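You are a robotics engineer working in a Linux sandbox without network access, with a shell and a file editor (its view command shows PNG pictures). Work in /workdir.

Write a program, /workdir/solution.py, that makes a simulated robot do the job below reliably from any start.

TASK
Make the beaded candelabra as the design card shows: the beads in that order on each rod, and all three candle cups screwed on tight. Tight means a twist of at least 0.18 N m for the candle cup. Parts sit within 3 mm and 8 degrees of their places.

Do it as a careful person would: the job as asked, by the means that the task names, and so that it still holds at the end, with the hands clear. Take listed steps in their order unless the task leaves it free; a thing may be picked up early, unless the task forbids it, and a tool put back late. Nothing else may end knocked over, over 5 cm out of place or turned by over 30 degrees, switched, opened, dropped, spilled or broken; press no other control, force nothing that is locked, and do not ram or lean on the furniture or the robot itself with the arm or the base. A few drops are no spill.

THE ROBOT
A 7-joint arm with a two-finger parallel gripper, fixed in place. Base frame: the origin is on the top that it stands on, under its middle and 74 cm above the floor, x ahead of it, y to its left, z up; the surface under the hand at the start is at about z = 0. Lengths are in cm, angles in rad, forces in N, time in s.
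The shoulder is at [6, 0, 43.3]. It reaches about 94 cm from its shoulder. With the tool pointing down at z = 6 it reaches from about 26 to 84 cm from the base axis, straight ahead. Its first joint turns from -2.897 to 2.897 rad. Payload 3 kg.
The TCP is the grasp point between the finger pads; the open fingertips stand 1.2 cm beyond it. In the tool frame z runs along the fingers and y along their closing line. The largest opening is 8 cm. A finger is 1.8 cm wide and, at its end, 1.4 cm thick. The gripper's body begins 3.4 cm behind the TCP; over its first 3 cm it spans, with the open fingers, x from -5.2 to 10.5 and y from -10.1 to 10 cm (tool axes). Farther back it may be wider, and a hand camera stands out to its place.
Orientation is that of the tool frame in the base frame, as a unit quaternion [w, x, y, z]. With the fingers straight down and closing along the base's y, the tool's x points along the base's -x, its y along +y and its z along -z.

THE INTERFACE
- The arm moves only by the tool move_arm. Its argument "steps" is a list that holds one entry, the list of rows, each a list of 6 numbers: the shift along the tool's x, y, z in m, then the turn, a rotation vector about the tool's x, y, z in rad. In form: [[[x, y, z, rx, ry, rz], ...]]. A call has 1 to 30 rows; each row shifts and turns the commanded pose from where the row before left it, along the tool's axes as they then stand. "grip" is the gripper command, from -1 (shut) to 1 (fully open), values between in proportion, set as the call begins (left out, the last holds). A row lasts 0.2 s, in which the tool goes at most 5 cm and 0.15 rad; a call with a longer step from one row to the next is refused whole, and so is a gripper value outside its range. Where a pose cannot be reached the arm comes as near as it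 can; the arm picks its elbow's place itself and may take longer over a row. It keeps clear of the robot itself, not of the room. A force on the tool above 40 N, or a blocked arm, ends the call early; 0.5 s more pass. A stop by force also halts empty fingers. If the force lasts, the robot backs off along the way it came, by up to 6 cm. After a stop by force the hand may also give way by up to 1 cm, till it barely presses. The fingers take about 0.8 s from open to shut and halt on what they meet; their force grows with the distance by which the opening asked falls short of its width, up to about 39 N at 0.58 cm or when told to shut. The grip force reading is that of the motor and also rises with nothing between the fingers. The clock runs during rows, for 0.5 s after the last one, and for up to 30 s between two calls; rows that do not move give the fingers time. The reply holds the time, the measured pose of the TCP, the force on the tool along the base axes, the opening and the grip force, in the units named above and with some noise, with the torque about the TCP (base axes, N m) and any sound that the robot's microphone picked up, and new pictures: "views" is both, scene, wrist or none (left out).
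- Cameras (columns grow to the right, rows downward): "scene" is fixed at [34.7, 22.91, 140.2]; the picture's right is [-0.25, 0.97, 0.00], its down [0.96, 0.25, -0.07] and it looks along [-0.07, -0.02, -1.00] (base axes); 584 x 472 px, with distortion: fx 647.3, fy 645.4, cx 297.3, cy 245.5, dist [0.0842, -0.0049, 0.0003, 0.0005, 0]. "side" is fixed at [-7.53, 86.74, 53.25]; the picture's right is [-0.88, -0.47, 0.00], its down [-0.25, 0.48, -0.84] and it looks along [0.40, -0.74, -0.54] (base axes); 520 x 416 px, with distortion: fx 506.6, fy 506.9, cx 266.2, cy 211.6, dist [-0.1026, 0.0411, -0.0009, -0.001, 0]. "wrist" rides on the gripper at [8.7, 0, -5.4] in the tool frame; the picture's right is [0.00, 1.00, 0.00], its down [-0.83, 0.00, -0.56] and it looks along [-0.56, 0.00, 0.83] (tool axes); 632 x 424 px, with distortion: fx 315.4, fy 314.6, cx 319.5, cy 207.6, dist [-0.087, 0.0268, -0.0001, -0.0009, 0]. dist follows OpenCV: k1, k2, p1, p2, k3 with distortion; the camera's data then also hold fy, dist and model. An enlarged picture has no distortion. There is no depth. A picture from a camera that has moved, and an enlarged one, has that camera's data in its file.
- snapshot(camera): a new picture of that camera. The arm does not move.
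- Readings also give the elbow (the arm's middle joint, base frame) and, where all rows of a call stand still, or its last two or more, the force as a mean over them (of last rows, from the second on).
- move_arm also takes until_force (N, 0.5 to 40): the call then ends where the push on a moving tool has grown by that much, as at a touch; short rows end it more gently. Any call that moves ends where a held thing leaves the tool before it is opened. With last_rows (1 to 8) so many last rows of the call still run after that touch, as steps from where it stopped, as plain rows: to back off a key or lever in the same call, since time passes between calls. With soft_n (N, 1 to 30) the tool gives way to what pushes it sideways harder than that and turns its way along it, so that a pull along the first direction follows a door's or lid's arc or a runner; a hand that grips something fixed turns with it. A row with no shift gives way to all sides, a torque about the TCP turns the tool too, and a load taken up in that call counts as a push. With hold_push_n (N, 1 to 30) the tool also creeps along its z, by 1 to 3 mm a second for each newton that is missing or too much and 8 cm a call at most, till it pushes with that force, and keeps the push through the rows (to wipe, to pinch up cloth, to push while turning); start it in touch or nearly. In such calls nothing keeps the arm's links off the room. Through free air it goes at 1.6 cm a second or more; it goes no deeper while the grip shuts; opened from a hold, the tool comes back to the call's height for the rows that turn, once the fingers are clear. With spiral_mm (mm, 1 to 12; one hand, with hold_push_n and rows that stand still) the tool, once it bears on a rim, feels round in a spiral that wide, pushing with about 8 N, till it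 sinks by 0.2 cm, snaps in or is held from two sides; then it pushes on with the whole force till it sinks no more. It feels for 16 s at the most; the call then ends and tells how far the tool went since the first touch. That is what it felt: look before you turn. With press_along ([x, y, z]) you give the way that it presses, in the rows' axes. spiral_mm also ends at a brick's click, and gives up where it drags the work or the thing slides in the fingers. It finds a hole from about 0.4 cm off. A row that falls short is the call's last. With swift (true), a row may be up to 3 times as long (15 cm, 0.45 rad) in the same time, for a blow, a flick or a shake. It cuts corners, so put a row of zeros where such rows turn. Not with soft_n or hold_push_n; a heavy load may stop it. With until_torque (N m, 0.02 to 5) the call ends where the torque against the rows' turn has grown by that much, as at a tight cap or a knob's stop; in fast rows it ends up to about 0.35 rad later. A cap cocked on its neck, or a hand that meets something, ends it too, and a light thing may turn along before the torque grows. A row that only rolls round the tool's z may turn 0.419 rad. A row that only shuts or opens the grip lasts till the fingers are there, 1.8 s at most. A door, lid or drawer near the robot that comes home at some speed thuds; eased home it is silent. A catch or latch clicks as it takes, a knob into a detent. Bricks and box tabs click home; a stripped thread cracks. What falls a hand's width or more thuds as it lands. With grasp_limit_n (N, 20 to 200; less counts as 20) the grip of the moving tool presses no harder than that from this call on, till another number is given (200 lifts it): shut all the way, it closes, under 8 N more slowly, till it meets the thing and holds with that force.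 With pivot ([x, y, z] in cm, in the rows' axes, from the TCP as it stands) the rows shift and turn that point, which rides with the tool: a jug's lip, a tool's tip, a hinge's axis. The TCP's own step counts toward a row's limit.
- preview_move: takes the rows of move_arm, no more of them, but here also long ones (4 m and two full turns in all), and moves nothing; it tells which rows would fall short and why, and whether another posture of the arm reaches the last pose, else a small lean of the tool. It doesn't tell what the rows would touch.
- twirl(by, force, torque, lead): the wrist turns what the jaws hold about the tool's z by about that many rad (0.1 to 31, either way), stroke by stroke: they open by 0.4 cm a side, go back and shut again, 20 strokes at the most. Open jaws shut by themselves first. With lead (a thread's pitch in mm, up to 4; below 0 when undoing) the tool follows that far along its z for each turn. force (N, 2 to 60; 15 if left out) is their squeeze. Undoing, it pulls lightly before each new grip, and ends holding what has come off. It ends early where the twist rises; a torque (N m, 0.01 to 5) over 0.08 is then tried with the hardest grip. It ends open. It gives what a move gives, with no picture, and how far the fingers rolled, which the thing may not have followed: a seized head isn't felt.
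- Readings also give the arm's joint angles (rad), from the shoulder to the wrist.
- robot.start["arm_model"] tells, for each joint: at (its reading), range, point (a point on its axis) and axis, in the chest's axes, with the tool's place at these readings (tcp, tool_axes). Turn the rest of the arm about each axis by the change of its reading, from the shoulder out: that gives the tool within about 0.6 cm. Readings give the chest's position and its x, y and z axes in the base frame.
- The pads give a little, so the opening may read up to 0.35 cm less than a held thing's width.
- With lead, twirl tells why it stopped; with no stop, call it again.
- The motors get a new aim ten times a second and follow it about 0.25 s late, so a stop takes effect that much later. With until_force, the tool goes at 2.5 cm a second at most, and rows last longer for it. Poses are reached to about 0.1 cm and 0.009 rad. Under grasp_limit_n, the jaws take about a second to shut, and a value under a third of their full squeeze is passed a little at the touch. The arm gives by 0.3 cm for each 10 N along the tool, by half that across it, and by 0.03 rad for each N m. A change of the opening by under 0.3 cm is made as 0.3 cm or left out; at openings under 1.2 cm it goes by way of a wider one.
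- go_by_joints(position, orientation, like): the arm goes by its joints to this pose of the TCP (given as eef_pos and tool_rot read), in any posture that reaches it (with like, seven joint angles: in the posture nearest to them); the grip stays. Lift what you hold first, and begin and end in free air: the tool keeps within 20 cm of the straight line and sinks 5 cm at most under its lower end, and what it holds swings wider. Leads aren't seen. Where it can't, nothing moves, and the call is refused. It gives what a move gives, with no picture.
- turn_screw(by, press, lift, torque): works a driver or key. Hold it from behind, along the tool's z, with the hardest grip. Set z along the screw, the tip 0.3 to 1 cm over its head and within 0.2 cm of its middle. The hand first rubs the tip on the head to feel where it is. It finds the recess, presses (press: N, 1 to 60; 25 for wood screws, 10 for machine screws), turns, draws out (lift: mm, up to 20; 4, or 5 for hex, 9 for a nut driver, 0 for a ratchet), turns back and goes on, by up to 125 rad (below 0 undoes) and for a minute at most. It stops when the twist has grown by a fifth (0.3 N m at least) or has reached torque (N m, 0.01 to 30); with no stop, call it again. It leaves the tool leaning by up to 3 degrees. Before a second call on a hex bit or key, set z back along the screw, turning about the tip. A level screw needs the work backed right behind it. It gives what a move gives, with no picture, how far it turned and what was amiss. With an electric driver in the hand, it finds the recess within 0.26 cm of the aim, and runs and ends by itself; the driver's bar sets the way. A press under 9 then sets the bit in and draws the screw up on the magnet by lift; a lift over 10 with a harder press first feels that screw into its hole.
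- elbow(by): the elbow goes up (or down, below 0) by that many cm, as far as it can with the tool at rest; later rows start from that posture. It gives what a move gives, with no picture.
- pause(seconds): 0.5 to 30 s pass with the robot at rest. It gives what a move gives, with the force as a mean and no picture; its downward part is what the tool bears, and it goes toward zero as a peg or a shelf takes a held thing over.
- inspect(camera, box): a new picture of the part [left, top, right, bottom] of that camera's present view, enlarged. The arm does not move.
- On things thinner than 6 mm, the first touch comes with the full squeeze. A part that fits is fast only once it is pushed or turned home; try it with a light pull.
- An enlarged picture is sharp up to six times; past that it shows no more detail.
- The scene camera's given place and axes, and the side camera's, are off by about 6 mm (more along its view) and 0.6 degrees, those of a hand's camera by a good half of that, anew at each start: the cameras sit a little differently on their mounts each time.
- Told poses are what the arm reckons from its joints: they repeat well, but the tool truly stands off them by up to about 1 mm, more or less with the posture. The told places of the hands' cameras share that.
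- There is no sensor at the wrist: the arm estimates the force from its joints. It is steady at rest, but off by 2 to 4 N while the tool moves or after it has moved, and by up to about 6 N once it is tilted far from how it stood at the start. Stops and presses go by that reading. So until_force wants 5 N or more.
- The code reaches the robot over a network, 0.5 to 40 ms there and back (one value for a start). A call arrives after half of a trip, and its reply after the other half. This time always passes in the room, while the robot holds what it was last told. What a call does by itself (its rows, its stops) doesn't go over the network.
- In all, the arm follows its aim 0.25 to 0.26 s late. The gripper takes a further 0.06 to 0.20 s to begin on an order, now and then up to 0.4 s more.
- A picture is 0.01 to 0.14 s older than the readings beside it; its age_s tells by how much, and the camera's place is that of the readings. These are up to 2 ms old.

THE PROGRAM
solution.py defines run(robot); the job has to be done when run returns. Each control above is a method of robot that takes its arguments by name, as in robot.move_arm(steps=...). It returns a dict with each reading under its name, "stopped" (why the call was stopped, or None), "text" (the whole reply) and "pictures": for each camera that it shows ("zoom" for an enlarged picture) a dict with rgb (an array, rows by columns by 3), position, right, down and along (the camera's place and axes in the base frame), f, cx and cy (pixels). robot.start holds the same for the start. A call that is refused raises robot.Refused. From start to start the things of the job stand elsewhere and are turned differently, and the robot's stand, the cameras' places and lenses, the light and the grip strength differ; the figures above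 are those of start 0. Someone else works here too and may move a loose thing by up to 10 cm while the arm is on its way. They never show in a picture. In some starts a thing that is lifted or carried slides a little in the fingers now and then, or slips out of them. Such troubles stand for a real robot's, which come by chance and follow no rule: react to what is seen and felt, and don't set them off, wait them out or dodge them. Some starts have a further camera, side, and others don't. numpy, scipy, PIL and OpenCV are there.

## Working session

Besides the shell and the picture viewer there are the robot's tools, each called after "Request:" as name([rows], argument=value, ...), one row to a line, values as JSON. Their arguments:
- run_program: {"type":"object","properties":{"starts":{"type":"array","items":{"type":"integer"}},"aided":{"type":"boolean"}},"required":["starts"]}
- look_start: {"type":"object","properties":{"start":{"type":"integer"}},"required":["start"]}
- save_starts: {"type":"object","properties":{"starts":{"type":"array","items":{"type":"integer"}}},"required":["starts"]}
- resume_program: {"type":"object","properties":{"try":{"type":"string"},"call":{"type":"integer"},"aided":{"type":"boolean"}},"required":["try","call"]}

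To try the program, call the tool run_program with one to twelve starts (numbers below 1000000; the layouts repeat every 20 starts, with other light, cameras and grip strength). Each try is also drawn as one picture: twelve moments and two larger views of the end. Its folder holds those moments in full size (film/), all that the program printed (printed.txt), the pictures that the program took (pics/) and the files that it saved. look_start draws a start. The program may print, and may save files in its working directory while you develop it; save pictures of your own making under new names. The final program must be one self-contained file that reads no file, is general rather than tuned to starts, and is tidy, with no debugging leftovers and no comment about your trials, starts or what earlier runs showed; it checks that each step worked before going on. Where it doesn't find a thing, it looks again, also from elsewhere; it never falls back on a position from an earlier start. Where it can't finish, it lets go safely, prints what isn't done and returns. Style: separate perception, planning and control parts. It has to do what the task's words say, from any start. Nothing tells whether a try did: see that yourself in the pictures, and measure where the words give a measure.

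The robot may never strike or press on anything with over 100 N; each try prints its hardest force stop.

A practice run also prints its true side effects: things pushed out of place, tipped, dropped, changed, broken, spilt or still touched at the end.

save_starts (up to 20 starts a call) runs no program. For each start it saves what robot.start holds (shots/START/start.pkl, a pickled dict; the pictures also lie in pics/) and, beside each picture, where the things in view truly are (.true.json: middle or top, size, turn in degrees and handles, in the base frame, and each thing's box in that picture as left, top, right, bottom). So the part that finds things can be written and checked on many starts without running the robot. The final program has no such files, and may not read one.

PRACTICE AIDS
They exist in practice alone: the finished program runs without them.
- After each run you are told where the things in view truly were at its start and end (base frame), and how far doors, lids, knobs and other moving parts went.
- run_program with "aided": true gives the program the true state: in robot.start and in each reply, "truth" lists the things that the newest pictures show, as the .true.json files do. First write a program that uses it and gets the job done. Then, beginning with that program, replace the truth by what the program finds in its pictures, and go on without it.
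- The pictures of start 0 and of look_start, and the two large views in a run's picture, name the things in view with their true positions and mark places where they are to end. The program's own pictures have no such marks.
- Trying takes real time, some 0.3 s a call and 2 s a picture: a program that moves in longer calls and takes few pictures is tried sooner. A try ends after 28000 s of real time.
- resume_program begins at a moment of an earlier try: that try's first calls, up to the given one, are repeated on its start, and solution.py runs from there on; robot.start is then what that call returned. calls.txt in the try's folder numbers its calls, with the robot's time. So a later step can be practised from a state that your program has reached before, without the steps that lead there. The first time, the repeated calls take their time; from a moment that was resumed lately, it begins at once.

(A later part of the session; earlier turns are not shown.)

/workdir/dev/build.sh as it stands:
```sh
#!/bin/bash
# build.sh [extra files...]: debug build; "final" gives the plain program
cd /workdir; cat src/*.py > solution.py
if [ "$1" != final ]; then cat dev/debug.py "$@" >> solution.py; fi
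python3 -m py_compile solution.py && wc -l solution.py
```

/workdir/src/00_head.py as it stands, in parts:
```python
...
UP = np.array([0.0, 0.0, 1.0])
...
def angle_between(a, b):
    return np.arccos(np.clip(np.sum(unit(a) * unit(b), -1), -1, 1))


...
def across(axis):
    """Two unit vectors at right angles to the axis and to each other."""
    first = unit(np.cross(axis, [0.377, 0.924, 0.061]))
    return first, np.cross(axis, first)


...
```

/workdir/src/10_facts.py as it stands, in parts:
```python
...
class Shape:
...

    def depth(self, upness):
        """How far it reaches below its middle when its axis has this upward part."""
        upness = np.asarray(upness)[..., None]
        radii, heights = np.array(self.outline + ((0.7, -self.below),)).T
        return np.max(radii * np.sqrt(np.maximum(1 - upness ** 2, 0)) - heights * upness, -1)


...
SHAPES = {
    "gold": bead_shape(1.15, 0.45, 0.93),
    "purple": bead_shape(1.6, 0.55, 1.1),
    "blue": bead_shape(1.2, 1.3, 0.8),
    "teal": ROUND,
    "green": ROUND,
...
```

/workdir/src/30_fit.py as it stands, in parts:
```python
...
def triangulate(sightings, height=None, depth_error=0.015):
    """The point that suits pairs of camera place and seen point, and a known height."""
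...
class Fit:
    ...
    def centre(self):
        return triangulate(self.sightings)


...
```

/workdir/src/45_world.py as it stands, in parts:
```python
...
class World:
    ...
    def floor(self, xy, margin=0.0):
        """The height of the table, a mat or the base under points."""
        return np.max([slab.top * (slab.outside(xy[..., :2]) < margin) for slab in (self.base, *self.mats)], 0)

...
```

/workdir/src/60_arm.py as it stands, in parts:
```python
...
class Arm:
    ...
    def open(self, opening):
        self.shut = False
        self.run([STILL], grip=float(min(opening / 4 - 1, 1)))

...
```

```bash
cd /workdir && cat src/40_arm_model.py src/45_world.py src/50_plans.py
```

```text
# ======================================================================================
# Planning
# ======================================================================================

SHOULDER = np.array([6.0, 0.0, 43.3])
UPPER_ARM, FOREARM, ELBOW_OFFSET, WRIST_OFFSET, HAND_LENGTH = 31.6, 38.4, 8.25, 8.8, 20.7
JOINT_LOW = np.array([-2.862, -1.728, -2.862, 0.105, -2.862, -0.576, -3.648])
JOINT_HIGH = np.array([2.862, 1.728, 2.862, 3.037, 2.862, 3.124, 2.077])
COLUMN_RADIUS, LINK_RADIUS = 8.5, 6.5
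DOWN = np.diag([-1.0, 1.0, -1.0])
TOOL_X, TOOL_Y, TOOL_Z = np.eye(3)
FINGER_REACH = 1.15
CAMERA_PLACE = np.array([8.7, 0.0, -5.4])


def forward_kinematics(joints):
    """For rows of joint angles: the tool's positions and axes, the elbows and the wrists."""
    steps = [turn(np.outer(joints[:, i], TOOL_Y if i % 2 else TOOL_Z)) for i in range(7)]
    upper = steps[0] @ steps[1] @ steps[2]
    elbows = SHOULDER + upper @ [ELBOW_OFFSET, 0, UPPER_ARM]
    fore = upper @ steps[3]
    wrists = elbows + fore @ [-ELBOW_OFFSET, 0, FOREARM]
    hand = fore @ steps[4] @ steps[5]
    return wrists + hand @ [-WRIST_OFFSET, 0, HAND_LENGTH], hand @ steps[6], elbows, wrists


def inverse_kinematics(pose, count=120):
    """Rows of joint angles that reach a pose, for evenly spread angles of the last joint."""
    q7 = np.linspace(JOINT_LOW[6], JOINT_HIGH[6], count)
    x6, z6 = np.outer(np.cos(q7), pose.axes[:, 0]) - np.outer(np.sin(q7), pose.axes[:, 1]), pose.axes[:, 2]
    y6 = np.cross(z6, x6)
    wrist = pose.position - HAND_LENGTH * z6 + WRIST_OFFSET * x6 - SHOULDER
    upper, fore = np.hypot(UPPER_ARM, ELBOW_OFFSET), np.hypot(FOREARM, ELBOW_OFFSET)
    rows = []
    with np.errstate(invalid="ignore", divide="ignore"):
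        q4 = (np.arccos((np.sum(wrist ** 2, 1) - upper ** 2 - fore ** 2) / (2 * upper * fore))
              + np.arctan2(ELBOW_OFFSET, UPPER_ARM) + np.arctan2(ELBOW_OFFSET, FOREARM))
        wrist_x = ELBOW_OFFSET * (np.cos(q4) - 1) - UPPER_ARM * np.sin(q4)
        wrist_z = ELBOW_OFFSET * np.sin(q4) + UPPER_ARM * np.cos(q4) + FOREARM
        a, b = wrist @ z6, -np.sum(wrist * x6, 1)
        for branch in (1, -1):
            q6 = (np.arctan2(b, a) + branch * np.arccos(wrist_z / np.hypot(a, b)) + 1.8) % (2 * np.pi) - 1.8
            z5 = np.outer(np.cos(q6), z6) - np.sin(q6)[:, None] * x6
            x5, x4 = np.cross(y6, z5), (wrist - wrist_z[:, None] * z5) / wrist_x[:, None]
            y4 = np.cross(z5, x4)
            q5 = np.arctan2(np.sum(x5 * y4, 1), np.sum(x5 * x4, 1))
            z3 = np.cos(q4)[:, None] * z5 - np.sin(q4)[:, None] * x4
            for lean in (1, -1):
                q1 = np.arctan2(lean * z3[:, 1], lean * z3[:, 0])
                y2 = np.column_stack([-np.sin(q1), np.cos(q1), 0 * q1])
                q3 = np.arctan2(-np.sum(y4 * np.cross(y2, z3), 1), np.sum(y4 * y2, 1))
                rows.append(np.column_stack([q1, lean * np.arccos(z3[:, 2]), q3, q4, q5, q6, q7]))
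        rows = np.concatenate(rows)
        return rows[np.all((rows > JOINT_LOW) & (rows < JOINT_HIGH), 1)]


def box_points(low, high, step):
    """Points on the faces of a box in the tool frame, but for the face toward the wrist."""
    ranges = [np.linspace(a, b, int(np.ceil((b - a) / s)) + 1) for a, b, s in zip(low, high, (step, step, 1.5 * step))]
    points = np.stack(np.meshgrid(*ranges), -1).reshape(-1, 3)
    return points[np.any(np.isclose(points, low)[:, :2], 1) | np.any(np.isclose(points, high), 1)]


def hand_body():
    """Points on the gripper's body, its camera and the last link, in the tool frame."""
    boxes = (((-3.2, -10.2, -10.5), (3.2, 10.2, -3.4)), ((-5.2, -1.7, -9.5), (-3.2, 1.7, -4.2)),
             ((7.0, -1.7, -9.0), (11.6, 1.7, -4.4)), ((3.2, -1.0, -11.5), (8.5, 1.0, -5.5)),
             ((-4.0, 4.0, -16.0), (4.0, 8.8, -11.0)))
    link = [(4.7 * np.cos(a), 4.7 * np.sin(a), z) for a in np.arange(0, 6.2, 0.4) for z in np.arange(-25.5, -10, 3)]
    return np.concatenate([box_points(low, high, 1.61) for low, high in boxes] + [link])


@lru_cache(None)
def finger_points(opening):
    one = np.concatenate([box_points((-0.9, 0, -1.0), (0.9, 1.4, FINGER_REACH), 0.72),
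                          box_points((-1.05, 0, -3.4), (1.05, 2.4, -1.4), 1.2)]) + TOOL_Y * opening / 2
    return np.concatenate([one, one * [1, -1, 1]])


BODY_POINTS = hand_body()


def prism_distance(sideways, above):
    """The distance to an upright prism, from those to its wall and to its top."""
    return np.where((sideways > 0) & (above > 0), np.hypot(sideways, above), np.maximum(sideways, above))


class World:
    """All that stands on the table, and how far points in space are from it."""
    FAR = 4.0       # greater distances are not told apart

    def __init__(self, base, mats, card, clutter, parts, rods):
        self.base, self.mats, self.card, self.parts, self.rods = base, mats, card, parts, rods
        levels = [np.minimum(cv2.distanceTransform((clutter <= z).astype(np.uint8), cv2.DIST_L2, 5) * CELL, self.FAR)
                  for z in range(32)]
        self.clutter = np.array([np.min([np.hypot(levels[z - k], max(k - 1, 0)) for k in range(min(z, 4) + 1)], 0)
                                 for z in range(32)], np.float32)

    def floor(self, xy, margin=0.0):
        """The height of the table, a mat or the base under points."""
        return np.max([slab.top * (slab.outside(xy[..., :2]) < margin) for slab in (self.base, *self.mats)], 0)

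    def pillars(self, without):
        """The rods with their loads, the loose parts and the arm's column as (place, radius, top)."""
        yield SHOULDER[:2], COLUMN_RADIUS, 52.0
        cup = SHAPES["cup"]
        for rod in self.rods:
            if rod is not without:
                seat = rod.seat(rod.beads)[2]
                yield rod.tip[:2], 1.55 if rod.beads else 0.0, seat
                if rod.has_cup:
                    yield rod.tip[:2], cup.widest, seat + 1.3
                    yield rod.tip[:2], cup.radius, seat + cup.below + cup.above
                yield rod.tip[:2], 0.75, rod.tip[2]
        for part in self.parts:
            if part is not without:
                shape = SHAPES[part.kind]
                yield part.centre[:2], shape.widest, part.centre[2] + shape.above + 0.2

    def distance(self, points, without=None):
        """The distance of points from all but the table, the mats and one rod or part."""
        flat = points.reshape(-1, 3)
        x, y, z = np.array(flat.T, np.float32, order="C")
        index = (z, (x - GRID_ORIGIN[0]) / CELL + 0.5, (y - GRID_ORIGIN[1]) / CELL + 0.5)
        nearest = self.clutter.ravel()[np.ravel_multi_index([i.astype(int) for i in index], self.clutter.shape, "clip")]
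        for slab in (self.base, STAND):
            near = np.flatnonzero(z < slab.top + self.FAR)
            nearest[near] = np.minimum(nearest[near], prism_distance(slab.outside(flat[near, :2]), z[near] - slab.top))
        if self.card:
            nearest = np.minimum(nearest, self.card.distance(flat))
        low, high = (np.array([extreme(x), extreme(y), extreme(z)]) for extreme in (np.min, np.max))
        for place, radius, top in self.pillars(without):
            reach = radius + self.FAR
            if low[2] < top + self.FAR and np.all((place > low[:2] - reach) & (place < high[:2] + reach)):
                square = (x - float(place[0])) ** 2 + (y - float(place[1])) ** 2
                near = np.flatnonzero((square < reach ** 2) & (z < top + self.FAR))
                nearest[near] = np.minimum(nearest[near], prism_distance(np.sqrt(square[near]) - radius, z[near] - top))
        return nearest.reshape(points.shape[:-1])

    def above_floor(self, points, margin):
        """The height of points over what lies under them, as far as it is small."""
        heights = points[..., 2].copy()
        low = heights < BASE_TOP + 2.5
        heights[low] -= self.floor(points[low], margin)
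        return heights

    def body_room(self, positions, axes):
        """For poses of the hand: the room round its body."""
        points = positions[:, None] + BODY_POINTS @ np.swapaxes(axes, 1, 2)
        return np.minimum(self.distance(points), self.above_floor(points, 0.5)).min(1)

    def finger_room(self, positions, axes, opening, target=None):
        """For poses of the hand: the room round its fingers and under them."""
        points = positions[:, None] + finger_points(round(opening, 1)) @ np.swapaxes(axes, 1, 2)
        return self.distance(points, target).min(1), self.above_floor(points, 0.05).min(1)

    def link_room(self, joints):
        """For rows of joint angles: the room round the forearm and the wrist."""
        positions, axes, elbows, wrists = forward_kinematics(joints)
        centres = np.stack([(elbows + wrists) / 2, wrists, positions - HAND_LENGTH * axes[..., 2]], 1)
        points = (centres[:, :, None] + LINK_RADIUS * spread_directions(30)[8:]).reshape(len(joints), -1, 3)
        return np.minimum(self.distance(points), points[..., 2] - MAT_TOP).min(1)

    @property
    def transit_height(self):
        """The height of the TCP at which the hand and its load pass over the candelabra."""
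        return ROD_TIPS[1] + 4 + 2.5 * self.rods[1].has_cup


THREADING_PITCH = np.radians(40)        # the most that the tool may lean while it threads a bead
CUP_PITCH = np.radians(5)
OPENING_MARGIN = 0.45


@dataclass
class Hold:
    """How a part sits between the fingers, in the tool frame. The axis points toward the wrist."""
    kind: str
    centre: np.ndarray
    axis: np.ndarray

    @property
    def threadable(self):
        limit = CUP_PITCH if self.kind == "cup" else THREADING_PITCH
        return angle_between(self.axis, -TOOL_Z) < limit + 0.05 and abs(self.axis[1]) < 0.35

    @property
    def mouth(self):
        """The lower end of its hole."""
        return self.centre - SHAPES[self.kind].below * self.axis

    @staticmethod
    def of(kind, pose, centre, axis):
        axis = axis @ pose.axes
        return Hold(kind, pose.to_tool(centre), -axis if kind != "cup" and axis[2] > 0 else axis)


@dataclass
class Plan:
    """A pose to come down to from above, and the joint angles with which to set out."""
    pose: Pose
    joints: np.ndarray
    cost: float


def crowding(room, least, ample):
    """A cost that grows from nothing at ample room and is infinite below the least."""
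    return np.where(room < least, np.inf, 3 * ramp(room, ample, least) ** 2)


def posture_costs(world, joints):
    """How awkward rows of joint angles are."""
    margin = np.minimum(joints - JOINT_LOW, JOINT_HIGH - joints)
    return (crowding(margin, 0.02, np.array([0.3, 0.3, 0.3, 0.1, 0.3, 0.2, 0.4])).sum(1) / 2
            + crowding(world.link_room(joints), -1.0, 2.5) + crowding(forward_kinematics(joints)[2][:, 2], 35, 60)
            + 0.35 * np.abs(joints[:, 2]) + 0.2 * np.abs(joints[:, 4]))


def choose_posture(world, pose, now, height=0.0):
    """The best joint angles above a pose from which the arm can sink to it, and their cost."""
    low, high = inverse_kinematics(pose), inverse_kinematics(pose.raised_to(max(height, world.transit_height)))
    if not len(low) or not len(high):
        return None, np.inf
    change = np.abs(high[:, None] - low)[..., [0, 2, 4, 5, 6]].sum(-1)
    costs = np.min(posture_costs(world, low) + 0.2 * change + np.where(change > 3.5, np.inf, 0), 1)
    costs += 0.5 * posture_costs(world, high) + 0.04 * np.abs(high - now).sum(1)
    return high[np.argmin(costs)], costs.min()


def best_plan(world, positions, axes, costs, opening, target, now, refused=(), height=0.0):
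    """The cheapest of many poses, counting the room for the hand and the posture of the arm."""
    for pose in refused:
        costs = np.where(turn_between(axes, pose.axes) < 0.3, costs + 6, costs)
    order = np.argsort(costs)
    best, postures, bound = Plan(None, None, np.inf), {}, np.inf
    for batch in np.array_split(order, np.arange(300, len(order), 300)):
        if not costs[batch[0]] < bound:
            break
        beside, below = world.finger_room(positions[batch], axes[batch], opening, target)
        totals = costs[batch] + crowding(beside, 0.08, 0.9) + 0.15 * crowding(below, 0.1, 0.5)
        batch, totals = batch[totals < bound], totals[totals < bound]
        if len(batch):
            totals += crowding(world.body_room(positions[batch], axes[batch]), 0.3, 2.2)
        for i in np.argsort(totals):
            if not totals[i] < bound:
                break
            pose = Pose(positions[batch[i]], axes[batch[i]])
            key = np.rint(np.append(pose.axes * 6, pose.position / 4)).astype(int).tobytes()
            if key not in postures:
                postures[key] = choose_posture(world, pose, now, height)
            joints, cost = postures[key]
            if totals[i] + cost < best.cost:
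                best = Plan(pose, joints, totals[i] + cost)
            bound = best.cost - 0.3 - 0.7 * min(min(c for _, c in postures.values()), 3)
    return best if best.pose else None


def grasp_frames(part):
    """Tool axes that close on a part across its hole or, where it lies on its side, any way."""
    level = unit(np.cross(part.axis, UP)) if part.axis[2] < 0.9995 else TOOL_X
    spin = np.radians(np.arange(0, 360, 5))
    closing = turn(np.outer(spin, part.axis)) @ level
    if part.kind in ("teal", "green") and part.axis[2] < 0.9:
        closing = np.concatenate([closing, turn(np.outer(spin[::2], UP)) @ level])
    if part.kind == "blue" and part.axis[2] < 0.35:
        closing = np.concatenate([closing, [part.axis, -part.axis]])
    closing = closing[np.abs(closing[:, 2]) < 0.45]
    steepest = unit(closing * closing[:, 2:] - UP)
    along_hole = np.arctan2(np.cross(steepest, closing) @ part.axis, -steepest @ part.axis)
    leans = np.column_stack([np.tile(np.radians(np.arange(-55, 56, 5)), (len(closing), 1)), along_hole])[..., None]
    z = np.cos(leans) * steepest[:, None] + np.sin(leans) * np.cross(closing, steepest)[:, None]
    y = np.broadcast_to(closing[:, None], z.shape)
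    frames = np.stack([np.cross(y, z), y, z], -1).reshape(-1, 3, 3)
    return frames[frames[:, 2, 2] < -0.5]


def grasp_opening(kind):
    return 2 * (max(SHAPES[kind].radius, SHAPES[kind].above) + OPENING_MARGIN)


def plan_grasp(world, part, now, refused=(), like=None):
    """The best way to grip a part: at best along its hole, so that it can be threaded at once."""
    shape, axes = SHAPES[part.kind], grasp_frames(part)
    held = part.axis @ axes
    if part.kind != "cup":
        held *= -np.sign(held[:, 2:] + 1e-9)
    pitch, skew = np.arctan2(held[:, 0], -held[:, 2]), np.abs(held[:, 1])
    limit = CUP_PITCH if part.kind == "cup" else THREADING_PITCH
    direct = (np.abs(pitch) < limit) & (skew < 0.1)
    rights_itself = (pitch > np.radians(-42)) & (pitch < np.radians(66)) & (skew < 0.25)
    costs = np.where(direct, 0, np.where(rights_itself, 4, 9)) + 5 * np.minimum(pitch ** 2, 0.5)
    costs += 1.5 * (1 + axes[:, 2, 2]) + 8 * axes[:, 2, 1] ** 2
    if like:
        costs += np.minimum(4 * turn_between(axes, like.axes), 1.5)
    if part.kind == "cup":
        contacts = np.array([[0, 0, 0.6]])
        costs[np.abs(pitch) > 0.55] = np.inf
    else:
        depths = [d for d in (0.35, 0.6, 0.75, 0.85) if d + shape.above > 1.25]
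        contacts = np.array([[x, 0, z] for x in (0, -0.3, 0.3, -0.55, 0.55) for z in depths])
    positions = part.centre - np.einsum("nij,cj->nci", axes, contacts)
    costs = costs[:, None] + 6 * contacts[:, 0] ** 2 + 0.6 * (contacts[:, 2] - contacts[:, 2].min())
    return best_plan(world, positions.reshape(-1, 3), np.repeat(axes, len(contacts), 0), costs.ravel(),
                     grasp_opening(part.kind), part, now, refused)


def plan_look(world, point, now, refused=()):
    """A pose at the height of transit from which the camera looks down on a point."""
    pitches = np.radians([0, 15, -15])
    axes = turn(np.outer(np.radians(np.arange(0, 360, 20)), UP))[:, None] @ turn(np.outer(pitches, TOOL_Y)) @ DOWN
    axes = axes.reshape(-1, 3, 3)
    positions = np.tile([*point[:2], world.transit_height + 1], (len(axes), 1))
    return best_plan(world, positions, axes, 10 * (1 + axes[:, 2, 2]), 4.0, None, now, refused)


def upright_frames(hold, step):
    """Tool axes, all the way round, with which a held part stands upright."""
    return turn(np.outer(np.radians(np.arange(0, 360, step)), UP)) @ DOWN @ turn_onto(hold.axis, -TOOL_Z)


def plan_threading(world, rod, hold, now, refused=()):
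    """The pose in which to let go of a part on a rod."""
    deepest = min(rod.bare - 0.15, 2.6) if hold.kind != "cup" else rod.bare
    depths = np.array([d for d in (deepest, 1.8, 1.1) if d <= deepest])
    axes = upright_frames(hold, 7.5)
    positions = (rod.tip - axes @ hold.mouth)[:, None] - depths[:, None] * UP
    costs = np.tile(0.6 * (deepest - depths), len(axes))
    return best_plan(world, positions.reshape(-1, 3), np.repeat(axes, len(depths), 0), costs,
                     grasp_opening(hold.kind), rod, now, refused, rod.tip[2] + 9)


def free_spots(world, near, count):
    """Level places with room round them, the best first."""
    xy = GRID[::8, ::8].reshape(-1, 2)
    xy = xy[world.floor(xy, 3.0) == world.floor(xy, -3.0)]
    spots = np.column_stack([xy, world.floor(xy)])
    ring = np.concatenate([r * spread_directions(24)[:12] for r in (1.0, 4.0, 8.0)]) + UP
    reach = np.linalg.norm(xy - SHOULDER[:2], axis=1)
    costs = (3 * np.mean(ramp(world.distance(spots[:, None] + ring), 4, 0), 1) + 3 * ramp(np.abs(reach - 44), 8, 30)
             + crowding(world.distance(spots + UP), 3.0, 4.0) + 0.015 * np.linalg.norm(xy - near[:2], axis=1)
             + 0.7 * (spots[:, 2] == 0) + 9 * (spots[:, 2] > MAT_TOP))
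    chosen = []
    while len(chosen) < count and costs.min() < np.inf:
        chosen.append((spots[np.argmin(costs)], costs.min()))
        costs[np.linalg.norm(spots - chosen[-1][0], axis=1) < 5] = np.inf
    return chosen


def plan_set_down(world, hold, near, now, refused=()):
    """The pose in which to put a part on a free spot, so that it stands upright if it can."""
    leans = DOWN @ turn(np.outer(np.radians(np.arange(-30, 56, 2.5)), TOOL_Y))
    frames = np.concatenate([(turn(np.outer(np.radians(np.arange(0, 360, 15)), UP))[:, None] @ leans).reshape(-1, 3, 3),
                             upright_frames(hold, 15)])
    upness = (frames @ hold.axis)[:, 2]
    tilt = np.arccos(np.minimum(upness if hold.kind == "cup" else np.abs(upness), 1))
    costs = np.where(tilt < 0.38, 25 * tilt ** 2, 9 + 4 * np.abs(np.pi / 2 - tilt)) + (1 + frames[:, 2, 2])
    fingertips = (finger_points(3.0) @ np.swapaxes(frames, 1, 2))[..., 2].min(1)
    offsets = -frames @ hold.centre
    offsets[:, 2] = np.maximum(offsets[:, 2] + SHAPES[hold.kind].depth(upness), 0.12 - fingertips)
    spots = free_spots(world, near, 6)
    if not spots:
        return None
    return best_plan(world, np.concatenate([spot + offsets for spot, _ in spots]), np.tile(frames, (len(spots), 1, 1)),
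                     np.concatenate([costs + cost for _, cost in spots]), grasp_opening(hold.kind), None, now, refused)


def path_clearance(world, positions, axes):
    """The least room that the hand and a load in it have along a path."""
    return np.min([world.body_room(positions, axes), *world.finger_room(positions, axes, 4.0),
                   world.distance(positions + 2 * axes[..., 2])])


def nearest_posture(pose, like):
    joints = inverse_kinematics(pose, 240)
    return joints[np.argmin(np.sum((joints - like) ** 2, 1))] if len(joints) else None


def plan_transit(world, start, now, goal, joints):
    """The poses above start and goal between which the joints can turn straight, and the goal's angles."""
    best = None
    for height in world.transit_height + np.array([0, 3, 6, 10, 14, 18]):
        ends = start.raised_to(height), goal.raised_to(height)
        first, last = nearest_posture(ends[0], now), nearest_posture(ends[1], joints)
        if first is None or last is None:
            continue
        path = np.linspace(first, last, 30)
        positions, axes, _, _ = forward_kinematics(path)
        over_base = world.base.outside(positions[:, :2]) < 18
        room = min(path_clearance(world, positions, axes), world.link_room(path).min() + 2.5,
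                   np.min(positions[over_base, 2] - world.transit_height + 3.5, initial=9))
        if best is None or room > best[0] + 0.3:
            best = room, *ends, last
        if room > 2.4:
            break
    return best[1:] if best else (start.raised_to(world.transit_height), goal, joints)


def survey_poses():
    """Two arcs of places from which the hand camera sees the whole table."""
    arcs = [(a, 22, 0, 14) for a in range(-80, 101, 15)] + [(a, 46, np.pi, 19) for a in range(100, -81, -20)]
    for azimuth, reach, facing, pitch in arcs:
        heading = turn(UP * np.radians(azimuth))
        axes = heading @ turn(UP * facing) @ turn(TOOL_Y * np.radians(pitch)) @ DOWN
        yield Pose(SHOULDER + heading @ [reach, 0, -1.3] - axes @ CAMERA_PLACE, axes)
```

```bash
cd /workdir && cat src/60_arm.py src/70_job.py dev/debug.py
```

```text
# ======================================================================================
# Control
# ======================================================================================

STILL = [0.0] * 6
TOUCH_N, BUMP_N, GRIP_N = 6, 9, 20


class Setback(Exception):
    """A step did not work. The job goes on after a fresh look at the table."""


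class Arm:
    """The robot's controls in terms of poses. Rows start from the commanded pose, kept in `aim`."""

    def __init__(self, robot):
        self.robot, self.reading = robot, robot.start
        self.aim, self.shut = self.pose, False

    @property
    def pose(self):
        turned = Rotation.from_quat(np.roll(self.reading["tool_rot"], -1))
        return Pose(np.array(self.reading["eef_pos"], float), turned.as_matrix())

    @property
    def joints(self):
        return np.array(self.reading["joint angles"], float)

    @property
    def holding(self):
        return self.shut and self.reading["finger_gap"] > 0.5

    def run(self, rows, **options):
        self.reading = self.robot.move_arm(steps=[rows], **options)
        return not self.reading["stopped"]

    @staticmethod
    def rows(start, goal, step):
        shift = goal.position - start.position
        spin = Rotation.from_matrix(start.axes.T @ goal.axes).as_rotvec()
        count = int(max(1, np.ceil(np.linalg.norm(shift) / step), np.ceil(np.linalg.norm(spin) / 0.1)))
        return [[*map(float, shift @ start.axes @ turn(spin * i / count) / count / 100), *map(float, spin / count)]
                for i in range(count)]

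    def can_reach(self, *poses):
        """Whether straight moves lead through these poses."""
        rows = [row for a, b in zip((self.aim, *poses), poses) for row in self.rows(a, b, 20)]
        return len(rows) <= 30 and "would fall short" not in self.robot.preview_move(steps=[rows])

    def move(self, goal, step=3.0, **options):
        """Goes straight to a pose, `step` cm a row. Tells whether it got there."""
        start, rows = self.aim, self.rows(self.aim, goal, step)
        arrived = all(self.run(rows[i:i + 30], **options) for i in range(0, len(rows), 30))
        if not arrived:
            way = unit(goal.position - start.position)
            goal = start.moved(way * ((self.pose.position - start.position) @ way))
        self.take_aim(goal)
        return arrived

    def take_aim(self, expected):
        pose = self.pose
        near = np.linalg.norm(pose.position - expected.position) < 0.35
        self.aim = expected if near and turn_between(pose.axes, expected.axes) < 0.03 else pose

    def creep(self, goal, way, halts):
        """Comes up to a pose from the side `way`, taking out the arm's own error at each halt."""
        correction = np.zeros(3)
        for distance in halts:
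            wanted = goal.moved(distance * way)
            if not self.move(wanted.moved(correction), 0.5 if distance > 1.0 else 0.2, until_force=TOUCH_N):
                return False
            correction = self.aim.position - self.pose.position
        return True

    def swing(self, goal, joints):
        """Goes to a pose by turning the joints evenly, in short hops. Tells whether it got there."""
        path = np.linspace(self.joints, joints, int(np.abs(joints - self.joints).max() / 0.8) + 2)[1:]
        poses = [*map(Pose, *forward_kinematics(path)[:2])][:-1] + [goal]
        for pose, like in zip(poses, path):
            try:
                self.reading = self.robot.go_by_joints(
                    position=pose.position.tolist(), like=like.tolist(),
                    orientation=np.roll(Rotation.from_matrix(pose.axes).as_quat(), 1).tolist())
            except self.robot.Refused:
                return False
            self.take_aim(pose)
            if self.reading["stopped"]:
                return False
        return True

    def settle(self):
        self.run([STILL])

    def open(self, opening):
        self.shut = False
        self.run([STILL], grip=float(min(opening / 4 - 1, 1)))

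    def close(self, force=GRIP_N):
        self.shut = True
        self.run([STILL], grip=-1, grasp_limit_n=force)

    def twirl(self, angle, torque):
        """Screws down what lies between the fingers. Tells whether the twist rose to the torque."""
        self.reading = self.robot.twirl(by=angle, force=15, torque=torque, lead=THREAD_LEAD_MM)
        self.aim, self.shut = self.pose, False
        return "torque" in (self.reading["stopped"] or "")


class Camera:
    """The hand camera, with its colours and its mount as learnt from the first pictures."""

    def __init__(self, arm):
        self.arm, self.palette, self.mount = arm, None, np.zeros(6)
        self.last = self.last_pose = None

    def picture(self):
        self.arm.settle()
        self.last, self.last_pose = self.arm.robot.snapshot(camera="wrist")["pictures"]["wrist"], self.arm.pose
        return self.last

    def box(self, point, radius):
        """The part of the present view that shows a ball, or None if it is out of view."""
        view, point = View(self.last, self.mount), self.last_pose.to_base(self.arm.pose.to_tool(point))
        if view.depth(point) < 0.6 * np.linalg.norm(point - view.origin):
            return None
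        pixel, half = view.project(point), max(radius * view.focal[0] / view.depth(point), 35)
        size, halves = np.array(view.rgb.shape[1::-1]) - 1, np.array([1.5, 1]) * half
        if np.any(pixel < 0.6 * half) or np.any(pixel > size - 0.6 * half):
            return None
        corner = np.clip(pixel - halves, 0, np.maximum(size - 2 * halves, 0))
        return [*corner.tolist(), *np.minimum(corner + 2 * halves, size).tolist()]

    def zoom(self, point, radius, kind=None):
        """An enlarged picture of a place, made ready for fitting."""
        self.arm.settle()
        box = self.box(point, radius)
        if box is None:
            raise Setback("the place to look at is out of view")
        view = View(self.arm.robot.inspect(camera="wrist", box=box)["pictures"]["zoom"], self.mount)
        return Evidence(view, point, self.palette.classes(view.rgb)[kind] if kind else None)


ALL_AXES = spread_directions(500)
SURE_SPOT, SURE_PART, SURE_ROD = 0.45, 1.0, 0.15      # least scores at which a thing counts as seen
ENGAGED = 0.5           # how deep a rod has to be in a bead for the bead to slide down it
CUP_TORQUE = 0.3
MOST_SETBACKS = 12


class Job:
    def __init__(self, robot):
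        self.arm = Arm(robot)
        self.camera = Camera(self.arm)
        self.world = self.hold = None
        self.rods = [Rod(name, design, np.array([0, 0, tip]))
                     for name, design, tip in zip(("first outer", "middle", "second outer"), DESIGN, ROD_TIPS)]
        self.trouble = []       # places where a part was not found or not got

    # ---------------------------------------------------------------- the order of work

    def work(self):
        """Beads first, then cups; the outer rods before the middle one, which is taller."""
        rods = [self.rods[i] for i in (0, 2, 1)]
        for _ in range(MOST_SETBACKS):
            try:
                self.let_go()
                self.survey()
                for rod in rods:
                    while rod.beads < len(rod.design):
                        self.add_bead(rod)
                for rod in rods:
                    if not rod.has_cup:
                        self.add_cup(rod)
                    if not rod.tight:
                        self.tighten(rod)
                return
            except Setback as setback:
                print("Setback:", setback)

    def left_to_do(self):
        for rod in self.rods:
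            if rod.beads < len(rod.design):
                yield f"the {rod.name} rod lacks the beads {', '.join(rod.design[rod.beads:])}"
            if not rod.tight:
                yield f"the cup of the {rod.name} rod is not {'tight' if rod.has_cup else 'on'}"

    def let_go(self):
        """Puts down what is held and lifts the empty hand clear."""
        if self.arm.holding and self.hold:
            try:
                self.set_down()
            except Setback as setback:
                print("Setback:", setback)
        if self.arm.shut:
            self.arm.open(self.arm.reading["finger_gap"] + 1)
        self.hold = None
        self.arm.move(self.arm.aim.raised_to(32))

    # ---------------------------------------------------------------- getting about

    def check_hold(self):
        if self.hold and not self.arm.holding:
            kind, self.hold = self.hold.kind, None
            raise Setback(f"the {kind} part has left the fingers")

    def go(self, pose):
        """A straight move through free air, which feels its way where it leads down."""
        sinks = pose.position[2] < min(self.arm.aim.position[2] - 0.5, self.world.transit_height - 0.5)
        arrived = self.arm.move(pose, 2.0, **({"until_force": BUMP_N} if sinks else {}))
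        self.check_hold()
        if not arrived:
            raise Setback("the hand was stopped on its way: " + self.arm.reading["stopped"])

    def come_to(self, plan, pose):
        """Brings the hand to a pose from which a plan's pose is in reach. Tells whether it could."""
        arm = self.arm
        if np.linalg.norm((pose.position - arm.aim.position)[:2]) < 8 and turn_between(pose.axes, arm.aim.axes) < 0.45:
            share = np.linspace(0, 1, 8)[1:, None]
            spin = Rotation.from_matrix(arm.aim.axes.T @ pose.axes).as_rotvec()
            room = path_clearance(self.world, arm.aim.position + share * (pose.position - arm.aim.position),
                                  arm.aim.axes @ turn(share * spin))
            if room > 0.3 and arm.can_reach(pose, plan.pose):
                self.go(pose)
                return True
        first, last, joints = plan_transit(self.world, arm.aim, arm.joints, pose, plan.joints)
        arm.move(first)
        self.check_hold()
        arrived = arm.swing(last, joints)
        self.check_hold()
        if not arrived or not arm.can_reach(pose, plan.pose):
            return False
        self.go(pose)
        return True

    def approach(self, planner, station, refused, what):
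        """Plans, and goes to the plan's station; plans anew where the arm cannot follow."""
        for _ in range(6):
            plan = planner(self.arm.joints, refused)
            if plan is None:
                break
            if self.come_to(plan, station(plan.pose)):
                return plan
            refused.append(plan.pose)
        raise Setback(f"there is no way to {what}")

    def look_down_on(self, point, radius, kind):
        """An enlarged picture from where the hand is or, if that shows nothing, from above."""
        if self.camera.box(point, radius) is None:
            self.approach(lambda now, refused: plan_look(self.world, point, now, refused), lambda pose: pose, [],
                          "look at a place")
        return self.camera.zoom(point, radius, kind)

    # ---------------------------------------------------------------- finding things

    def survey(self):
        """Looks over the whole table and makes a new model of it."""
        self.arm.open(8)
        pictures = []
        for pose in survey_poses():
            joints = inverse_kinematics(pose)
            if self.arm.swing(pose, joints[np.argmin(np.abs(joints[:, [2, 4]]).sum(1))]):
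                pictures.append(self.camera.picture())
        self.world = self.interpret(pictures)

    def interpret(self, pictures):
        camera = self.camera
        camera.palette = Palette([p["rgb"] for p in pictures])
        camera.mount, points = calibrate(pictures, camera.palette)
        survey = Survey([View(p, camera.mount) for p in pictures], camera.palette)
        mats = find_slabs(survey, MAT_SIZE, MAT_TOP, 2)
        base, = find_slabs(survey, BASE_SIZE, BASE_TOP, 1, mats)
        if self.world and base.along @ self.world.base.along < 0:
            base.yaw += np.pi
        for rod, place in zip(self.rods, ROD_PLACES):
            rod.tip[:2] = base.centre + place * base.along
        card = find_card(points)
        parts = self.likely_parts(find_parts(survey, base, mats, card))
        return World(base, mats, card, map_clutter(survey, [base, *mats], parts, card), parts, self.rods)

    def troubles_at(self, part):
        return sum(np.linalg.norm((part.centre - place)[:2]) < 1.5 for place in self.trouble)

    def likely_parts(self, spots):
        """The clear spots, and as many doubtful ones as it takes to make up the numbers."""
        wanted = [kind for rod in self.rods for kind in rod.design[rod.beads:] + ("cup",) * (not rod.has_cup)]
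        parts = []
        for spot in spots:
            lacking = sum(p.kind == spot.kind for p in parts) < wanted.count(spot.kind)
            if spot.score > SURE_SPOT or lacking and not self.troubles_at(spot):
                parts.append(spot)
        return parts

    def examine(self, part, evidence):
        """Takes one more close picture of a part and finds its pose on all of them."""
        shape = SHAPES[part.kind]
        span = 0.4 if evidence else 0.9
        evidence.append(self.camera.zoom(part.centre, shape.widest + span + 0.5, part.kind))
        fit = fit_part(part.kind, evidence[-2:], part.centre, ALL_AXES[:None if part.kind == "cup" else 250], span)
        if fit.score < SURE_PART:
            raise Setback(f"the {part.kind} part is not where it was")
        part.centre, part.axis = fit.centre, fit.axis if part.kind == "cup" else fit.axis * np.sign(fit.axis[2])
        standing = self.world.floor(part.centre) + shape.below
        if angle_between(part.axis, UP) < 0.06 and abs(part.centre[2] - standing) < 0.35:
            part.centre, part.axis = triangulate(fit.sightings, standing), UP

    def examine_hold(self):
        """Finds how the held part sits now."""
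        hold, pose = self.hold, self.arm.pose
        centre, axis = pose.to_base(hold.centre), pose.axes @ hold.axis
        evidence = [self.camera.zoom(centre, SHAPES[hold.kind].widest + 0.9, hold.kind)]
        self.check_hold()
        fit = fit_part(hold.kind, evidence, centre, ALL_AXES[angle_between(ALL_AXES, axis) < 1.6], 0.6)
        if fit.score < SURE_PART:
            raise Setback(f"the {hold.kind} part cannot be made out between the fingers")
        self.hold = Hold.of(hold.kind, self.arm.pose, fit.centre, fit.axis)

    def sight_rod(self, rod, span):
        sighting, score = fit_rod(self.camera.zoom(rod.tip - 0.6 * UP, span + 1.1), rod, span)
        if score < SURE_ROD:
            raise Setback(f"the {rod.name} rod is not where it was")
        return sighting

    # ---------------------------------------------------------------- taking and leaving

    def fetch(self, kind):
        """Ends holding a part of that kind so that it can go on a rod."""
        parts = [p for p in self.world.parts if p.kind == kind]
        if not parts:
            raise Setback(f"no {kind} part is to be seen")
        part = min(parts, key=lambda p: 30 * self.troubles_at(p) + self.world.base.outside(p.centre[:2]))
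        for _ in range(4):
            try:
                self.pick(part)
            except Setback:
                self.trouble.append(part.centre)
                raise
            self.examine_hold()
            if self.hold.threadable:
                return
            part = self.set_down()
        raise Setback(f"the {kind} part will not stand upright")

    def study(self, part, refused):
        """Looks at a part from high and from low, and ends just above the grasp that it returns."""
        world, evidence, what = self.world, [], f"grip the {part.kind} part"

        def first_plan(now, refused):
            return plan_grasp(world, part, now, refused) or plan_look(world, part.centre, now, refused)

        def next_plan(now, refused):
            return plan_grasp(world, part, now, refused, self.arm.aim)

        self.approach(first_plan, lambda pose: pose.raised_to(world.transit_height), refused, what)
        self.examine(part, evidence)
        for _ in range(4):
            self.approach(next_plan, lambda pose: pose.moved(4.5 * UP), refused, what)
            self.examine(part, evidence)
            plan = next_plan(self.arm.joints, refused)
            if plan and turn_between(plan.pose.axes, self.arm.aim.axes) < 0.2:
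                return plan.pose
        raise Setback(f"there is no way to {what}")

    def pick(self, part):
        arm, refused = self.arm, []
        for _ in range(4):
            arm.open(grasp_opening(part.kind))
            grasp = self.study(part, refused)
            closing = grasp.axes[:, 1]
            way = unit(UP - closing * closing[2])
            if not arm.creep(grasp, way, (3.2, 1.1, 0.0)):
                arm.move(arm.aim.moved(0.1 * way))
            hold = Hold.of(part.kind, arm.pose, part.centre, part.axis)
            if np.linalg.norm(arm.pose.position - grasp.position) < 0.5 and hold.centre[2] < FINGER_REACH - 0.15:
                arm.close()
                hold.centre[1] = 0
                arm.move(arm.aim.moved(1.5 * way), 0.5)
                if arm.holding:
                    self.hold = hold
                    self.world.parts.remove(part)
                    self.go(arm.aim.raised_to(self.world.transit_height))
                    return
                arm.open(grasp_opening(part.kind))
            refused.append(grasp)
            arm.move(arm.aim.moved(4 * way))
        raise Setback(f"the fingers do not get hold of the {part.kind} part")

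    def set_down(self):
        """Puts the held part on a free spot and returns it as a loose part."""
        arm, hold, near = self.arm, self.hold, self.arm.aim.position
        plan = self.approach(lambda now, refused: plan_set_down(self.world, hold, near, now, refused),
                             lambda pose: pose.moved(3 * UP), [], f"put the {hold.kind} part down")
        arm.creep(plan.pose, UP, (1.1, 0.0))
        self.check_hold()
        centre = arm.pose.to_base(hold.centre)
        part = Part(hold.kind, np.append(centre[:2], self.world.floor(centre) + SHAPES[hold.kind].below))
        self.release()
        self.world.parts.append(part)
        return part

    def release(self, height=0.0):
        self.arm.open(grasp_opening(self.hold.kind) + 0.3)
        self.hold = None
        self.arm.move(self.arm.aim.moved(2 * UP), 1.0)
        self.arm.move(self.arm.aim.raised_to(max(height, self.world.transit_height)))

    # ---------------------------------------------------------------- at the rods

    def line_up(self, rod, refused):
        """Measures the rod and the held part. Returns the pose with the hole on the tip, and the depth to go."""
        def seeing(pose, tip):
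            return Pose(rod.tip - pose.axes @ tip, pose.axes)

        for _ in range(3):
            plan = self.approach(lambda now, refused: plan_threading(self.world, rod, self.hold, now, refused),
                                 lambda pose: seeing(pose, [0, -3.0, 11.0]), refused, f"reach the {rod.name} rod")
            depth, height = rod.tip[2] - plan.pose.to_base(self.hold.mouth)[2], rod.tip[2]
            sightings = [self.sight_rod(rod, 0.7)]
            rod.tip[:2] = triangulate(sightings, height, 1.0)[:2]
            self.go(seeing(plan.pose, [0, 1.5, 6.0]))
            sightings.append(self.sight_rod(rod, 0.35))
            tip = triangulate(sightings, height, 1.0)
            rod.tip[:2] = tip[:2]
            self.examine_hold()
            if not self.hold.threadable:
                raise Setback(f"the {self.hold.kind} part has turned in the fingers")
            if angle_between(plan.pose.axes @ self.hold.axis, UP) < 0.12:
                axes = turn_onto(plan.pose.axes @ self.hold.axis, UP) @ plan.pose.axes
                return Pose(tip - axes @ self.hold.mouth, axes), depth
        raise Setback(f"the {self.hold.kind} part keeps turning in the fingers")

    def put_on_rod(self, rod, enough):
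        """Lowers the held part till the rod is deep enough in its hole."""
        arm, refused = self.arm, []
        for _ in range(4):
            onto, depth = self.line_up(rod, refused)
            self.go(onto.moved(3 * UP))
            arm.creep(onto, UP, (1.5, 0.5, -depth))
            self.check_hold()
            if onto.position[2] - arm.pose.position[2] > enough:
                return
            self.go(arm.aim.moved(4 * UP))
            refused.append(onto)
        raise Setback(f"the {self.hold.kind} part does not go on the {rod.name} rod")

    def add_bead(self, rod):
        kind = rod.design[rod.beads]
        self.fetch(kind)
        self.put_on_rod(rod, ENGAGED)
        self.release(rod.tip[2] + 5)
        place = rod.seat(rod.beads) + SHAPES[kind].below * UP
        fit = fit_part(kind, [self.look_down_on(place, 2.2, kind)], place, UP[None], 0.3)
        if fit.score < SURE_PART:
            raise Setback(f"the {kind} bead is not to be seen on the {rod.name} rod")
        rod.beads += 1

    def add_cup(self, rod):
        self.fetch("cup")
        self.put_on_rod(rod, 0.3)
        rod.has_cup, self.hold = True, None

    def tighten(self, rod):
        for _ in range(5):
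            if self.arm.twirl(12.0, CUP_TORQUE):
                rod.tight = True
                break
        self.arm.move(self.arm.aim.raised_to(rod.tip[2] + 9))


def run(robot):
    job = Job(robot)
    job.work()
    job.let_go()
    undone = list(job.left_to_do())
    print("Not done: " + "; ".join(undone) if undone else "The candelabra is complete.")


# ---- development only ----
import pickle, time, functools, traceback
np.set_printoptions(precision=2, suppress=True, linewidth=200)
DBG = dict(n=0, calls=0, job=None)
def say(*a):
    j = DBG['job']; print('[%d %.0fs]' % (DBG['calls'], j.arm.reading['clock']), *a)
def wrap(owner, name, after=None, before=None):
    f = owner[name] if isinstance(owner, dict) else getattr(owner, name)
    def g(*a, **k):
        pre = before(*a, **k) if before else None
        t = time.process_time(); r = f(*a, **k); DBG['dt'] = time.process_time() - t; DBG['pre'] = pre
        if after: after(r, *a, **k)
        return r
    if isinstance(owner, dict): owner[name] = g
    else: setattr(owner, name, g)
G = globals()
def keep(tag, **d):
    DBG['n'] += 1; name = 'd%03d_%s.pkl' % (DBG['n'], tag); pickle.dump(d, open(name, 'wb')); return name[:4]
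def pack(e):
    v = e.view; return dict(origin=v.origin, axes=v.axes, focal=v.focal, centre=v.centre, png=cv2.imencode('.jpg', v.rgb, [1, 97, cv2.IMWRITE_JPEG_SAMPLING_FACTOR, 0x111111])[1])
def _fit(r, kind, ev, guess, axes, span):
    j = DBG['job']
    n = keep('fit', kind=kind, views=[pack(e) for e in ev], guess=guess, axes=axes, span=span, cast=j.camera.palette.cast, centre=r.centre, axis=r.axis, sightings=r.sightings, pose=(j.arm.pose.position, j.arm.pose.axes), held=j.arm.holding, gap=j.arm.reading['finger_gap'], score=r.score)
    say(n, 'fit', kind, 'n%d' % len(ev), 'c', r.centre, 'd', r.centre - guess, 'ax', r.axis, 'sc %.2f/%.2f' % (r.score, r.rival), '%.1fs' % DBG['dt'])
wrap(G, 'fit_part', _fit)
def _rod(r, e, rod, span):
    n = keep('rod', views=[pack(e)], tip=rod.tip.copy(), beads=rod.beads, design=rod.design, span=span, found=r[0][1])
    say(n, 'rod', triangulate([r[0]], rod.tip[2], 1.), 'sc %.2f' % r[1], 'free', triangulate([DBG.get('ls', r[0]), r[0]], None, 1.) if span < .5 else ''); DBG['ls'] = r[0]
wrap(G, 'fit_rod', _rod)
def _plan(name):
    def h(r, world, *a, **k):
        if r is None: say(name, 'NONE', '%.1fs' % DBG['dt']); return
        A = r.pose.axes
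        say(name, r.pose.position, 'yaw %.0f pitch %.0f roll %.0f' % tuple(np.degrees([np.arctan2(-A[0, 1], A[1, 1]), np.arcsin(A[2, 0]), np.arcsin(A[2, 1])])), 'cost %.1f' % r.cost, 'q', r.joints.round(1), '%.1fs' % DBG['dt'])
    wrap(G, name, h)
for _n in ('plan_grasp', 'plan_threading', 'plan_set_down', 'plan_look'): _plan(_n)
def _hold(r, j):
    say('hold', j.hold.centre, j.hold.axis, 'was', DBG['pre'].centre, DBG['pre'].axis, 'gap', j.arm.reading['finger_gap'])
wrap(Job, 'examine_hold', _hold, lambda j: j.hold)
def _creep(r, arm, goal, way, halts):
    say('creep', r, 'left', arm.pose.position - goal.position, 'of %.2f' % halts[-1], 'F', arm.reading['ft_force'], 'tilt %.3f' % turn_between(arm.pose.axes, goal.axes))
wrap(Arm, 'creep', _creep)
wrap(Arm, 'twirl', lambda r, arm, *a: say('twirl', r, arm.reading['eef_pos'], arm.reading['joint angles'], arm.reading['ft_force'], arm.reading['text'].split('\n')[-3:]))
wrap(Job, 'fetch', before=lambda j, kind: say('==== fetch', kind))
def _int(r, j, pics):
    say('base', r.base.centre, '%.1f' % np.degrees(r.base.yaw), 'sc %.2f' % r.base.score, 'mount', j.camera.mount, ' '.join('%s(%.0f,%.0f)%.2f' % (p.kind, *p.centre[:2], p.score) for p in r.parts), '%.1fs' % DBG['dt'])
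wrap(Job, 'interpret', _int, lambda j, pics: keep('survey', pics=[dict(p) for p in pics]))
class Spy:
    def __init__(s, r): s.r = r; s.start = r.start; s.Refused = r.Refused
    def __getattr__(s, n):
        def f(**k):
            try: r = getattr(s.r, n)(**k)
            except s.r.Refused as e:
                DBG['calls'] += 1; say('REFUSED', n, str(e)[:200]); raise
            DBG['calls'] += 1
            odd = [t for t in r['text'].split('\n') if not t.startswith(('clock', 'eef_pos', 'tool_rot', 'ft_force', 'moment', 'finger_gap', 'gripper_force', 'joint', 'elbow', 'chest', 'mean force', 'every row', 'fingers rolled', 'strokes'))]
            if n not in ('snapshot', 'inspect', 'twirl') and odd and 'changed by as much' not in odd[0]: say('!!', n, r.get('eef_pos'), r.get('ft_force'), r.get('finger_gap'), [o[:230] for o in odd])
            return r
        return f
wrap(Job, '__init__', lambda r, j, robot: DBG.update(job=j))
_run = run
def run(robot):
    try: _run(Spy(robot))
    except Exception: traceback.print_exc(); print(traceback.format_exc())
```

```bash
cd /workdir && python3 - <<'E'
import re
p='src/45_world.py'; s=open(p).read()
s=s.replace('''    def pillars(self, without):''','''    def resting_heights(self, part):
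        """The least and the greatest height at which a part's middle lies if it rests on what is under it."""
        phase = np.linspace(0, 2 * np.pi, 32)[:, None, None]
        first, second = across(part.axis)
        radii, heights = SHAPES[part.kind].profile.T[..., None]
        skin = (radii * (np.cos(phase) * first + np.sin(phase) * second) + heights * part.axis).reshape(-1, 3)
        return [np.max(self.floor(part.centre + skin, margin) - skin[:, 2]) for margin in (-0.25, 0.25)]

    def pillars(self, without):''')
open(p,'w').write(s)
p='src/10_facts.py'; s=open(p).read()
s=s.replace('''    def depth(self, upness):''','''    @property
    def profile(self):
        """The outline with the rim of the lower end."""
        return np.array(self.outline + ((0.7, -self.below),))

    def depth(self, upness):''').replace("radii, heights = np.array(self.outline + ((0.7, -self.below),)).T","radii, heights = self.profile.T")
open(p,'w').write(s)
p='src/70_job.py'; s=open(p).read()
old=s[s.index("        standing = self.world.floor(part.centre) + shape.below"):s.index("    def examine_hold")]
s=s.replace(old,'''        if angle_between(part.axis, UP) < 0.12:
            part.axis = UP
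        low, high = self.world.resting_heights(part)
        if part.centre[2] < high + 0.35:
            part.centre = triangulate(fit.sightings, np.clip(part.centre[2], low, high))

''')
open(p,'w').write(s)
E
dev/build.sh; cat dev/S.py; cat tmp/truth.py | head -30
```

```text
1660 solution.py
import glob,pickle,time,sys,os
for _f in sorted(glob.glob('/workdir/src/*.py')): exec(compile(open(_f).read(),_f,'exec'))
np.set_printoptions(precision=3,suppress=True,linewidth=170)
def draw(e,con):
    im=e.view.rgb[:,:,::-1].copy(); p,n,w,_=con
    for (x,y),k in zip(p[0],np.atleast_2d(w)[0]):
        if k>0.002: cv2.circle(im,(int(x*16),int(y*16)),16,(0,0,255),-1,cv2.LINE_AA,4)
    return im
def mont(ims,nc,sc=1,out='/workdir/tmp/a.png'):
    ims=[cv2.resize(i,None,fx=sc,fy=sc,interpolation=cv2.INTER_AREA) for i in ims]
    H=max(i.shape[0] for i in ims); W=max(i.shape[1] for i in ims); M=np.zeros(((len(ims)+nc-1)//nc*H,nc*W,3),np.uint8)
    for k,i in enumerate(ims): M[k//nc*H:k//nc*H+i.shape[0],k%nc*W:k%nc*W+i.shape[1]]=i if i.ndim==3 else i[...,None]
    cv2.imwrite(out,M)
def L(f): return pickle.load(open(f,'rb'))
import json,glob
def truth(s):
    T={}
    for f in glob.glob(f'/workdir/shots/{s}/pics/*.true.json'):
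        for t in json.load(open(f))['things']:
            T[(t['name'],tuple(t['centre']) if 'centre' in t else str(t))]=t
    return list(T.values())
if __name__=='__main__':
  for s in range(20):
    T=truth(s)
    from collections import Counter
    print(s,dict(Counter(t['name'] for t in T)))
    for t in T:
        if 'bead' not in t['name'] or (t['tilt']>1 and t['tilt']<179): print('    ',{k:v for k,v in t.items() if k!='box'})
```

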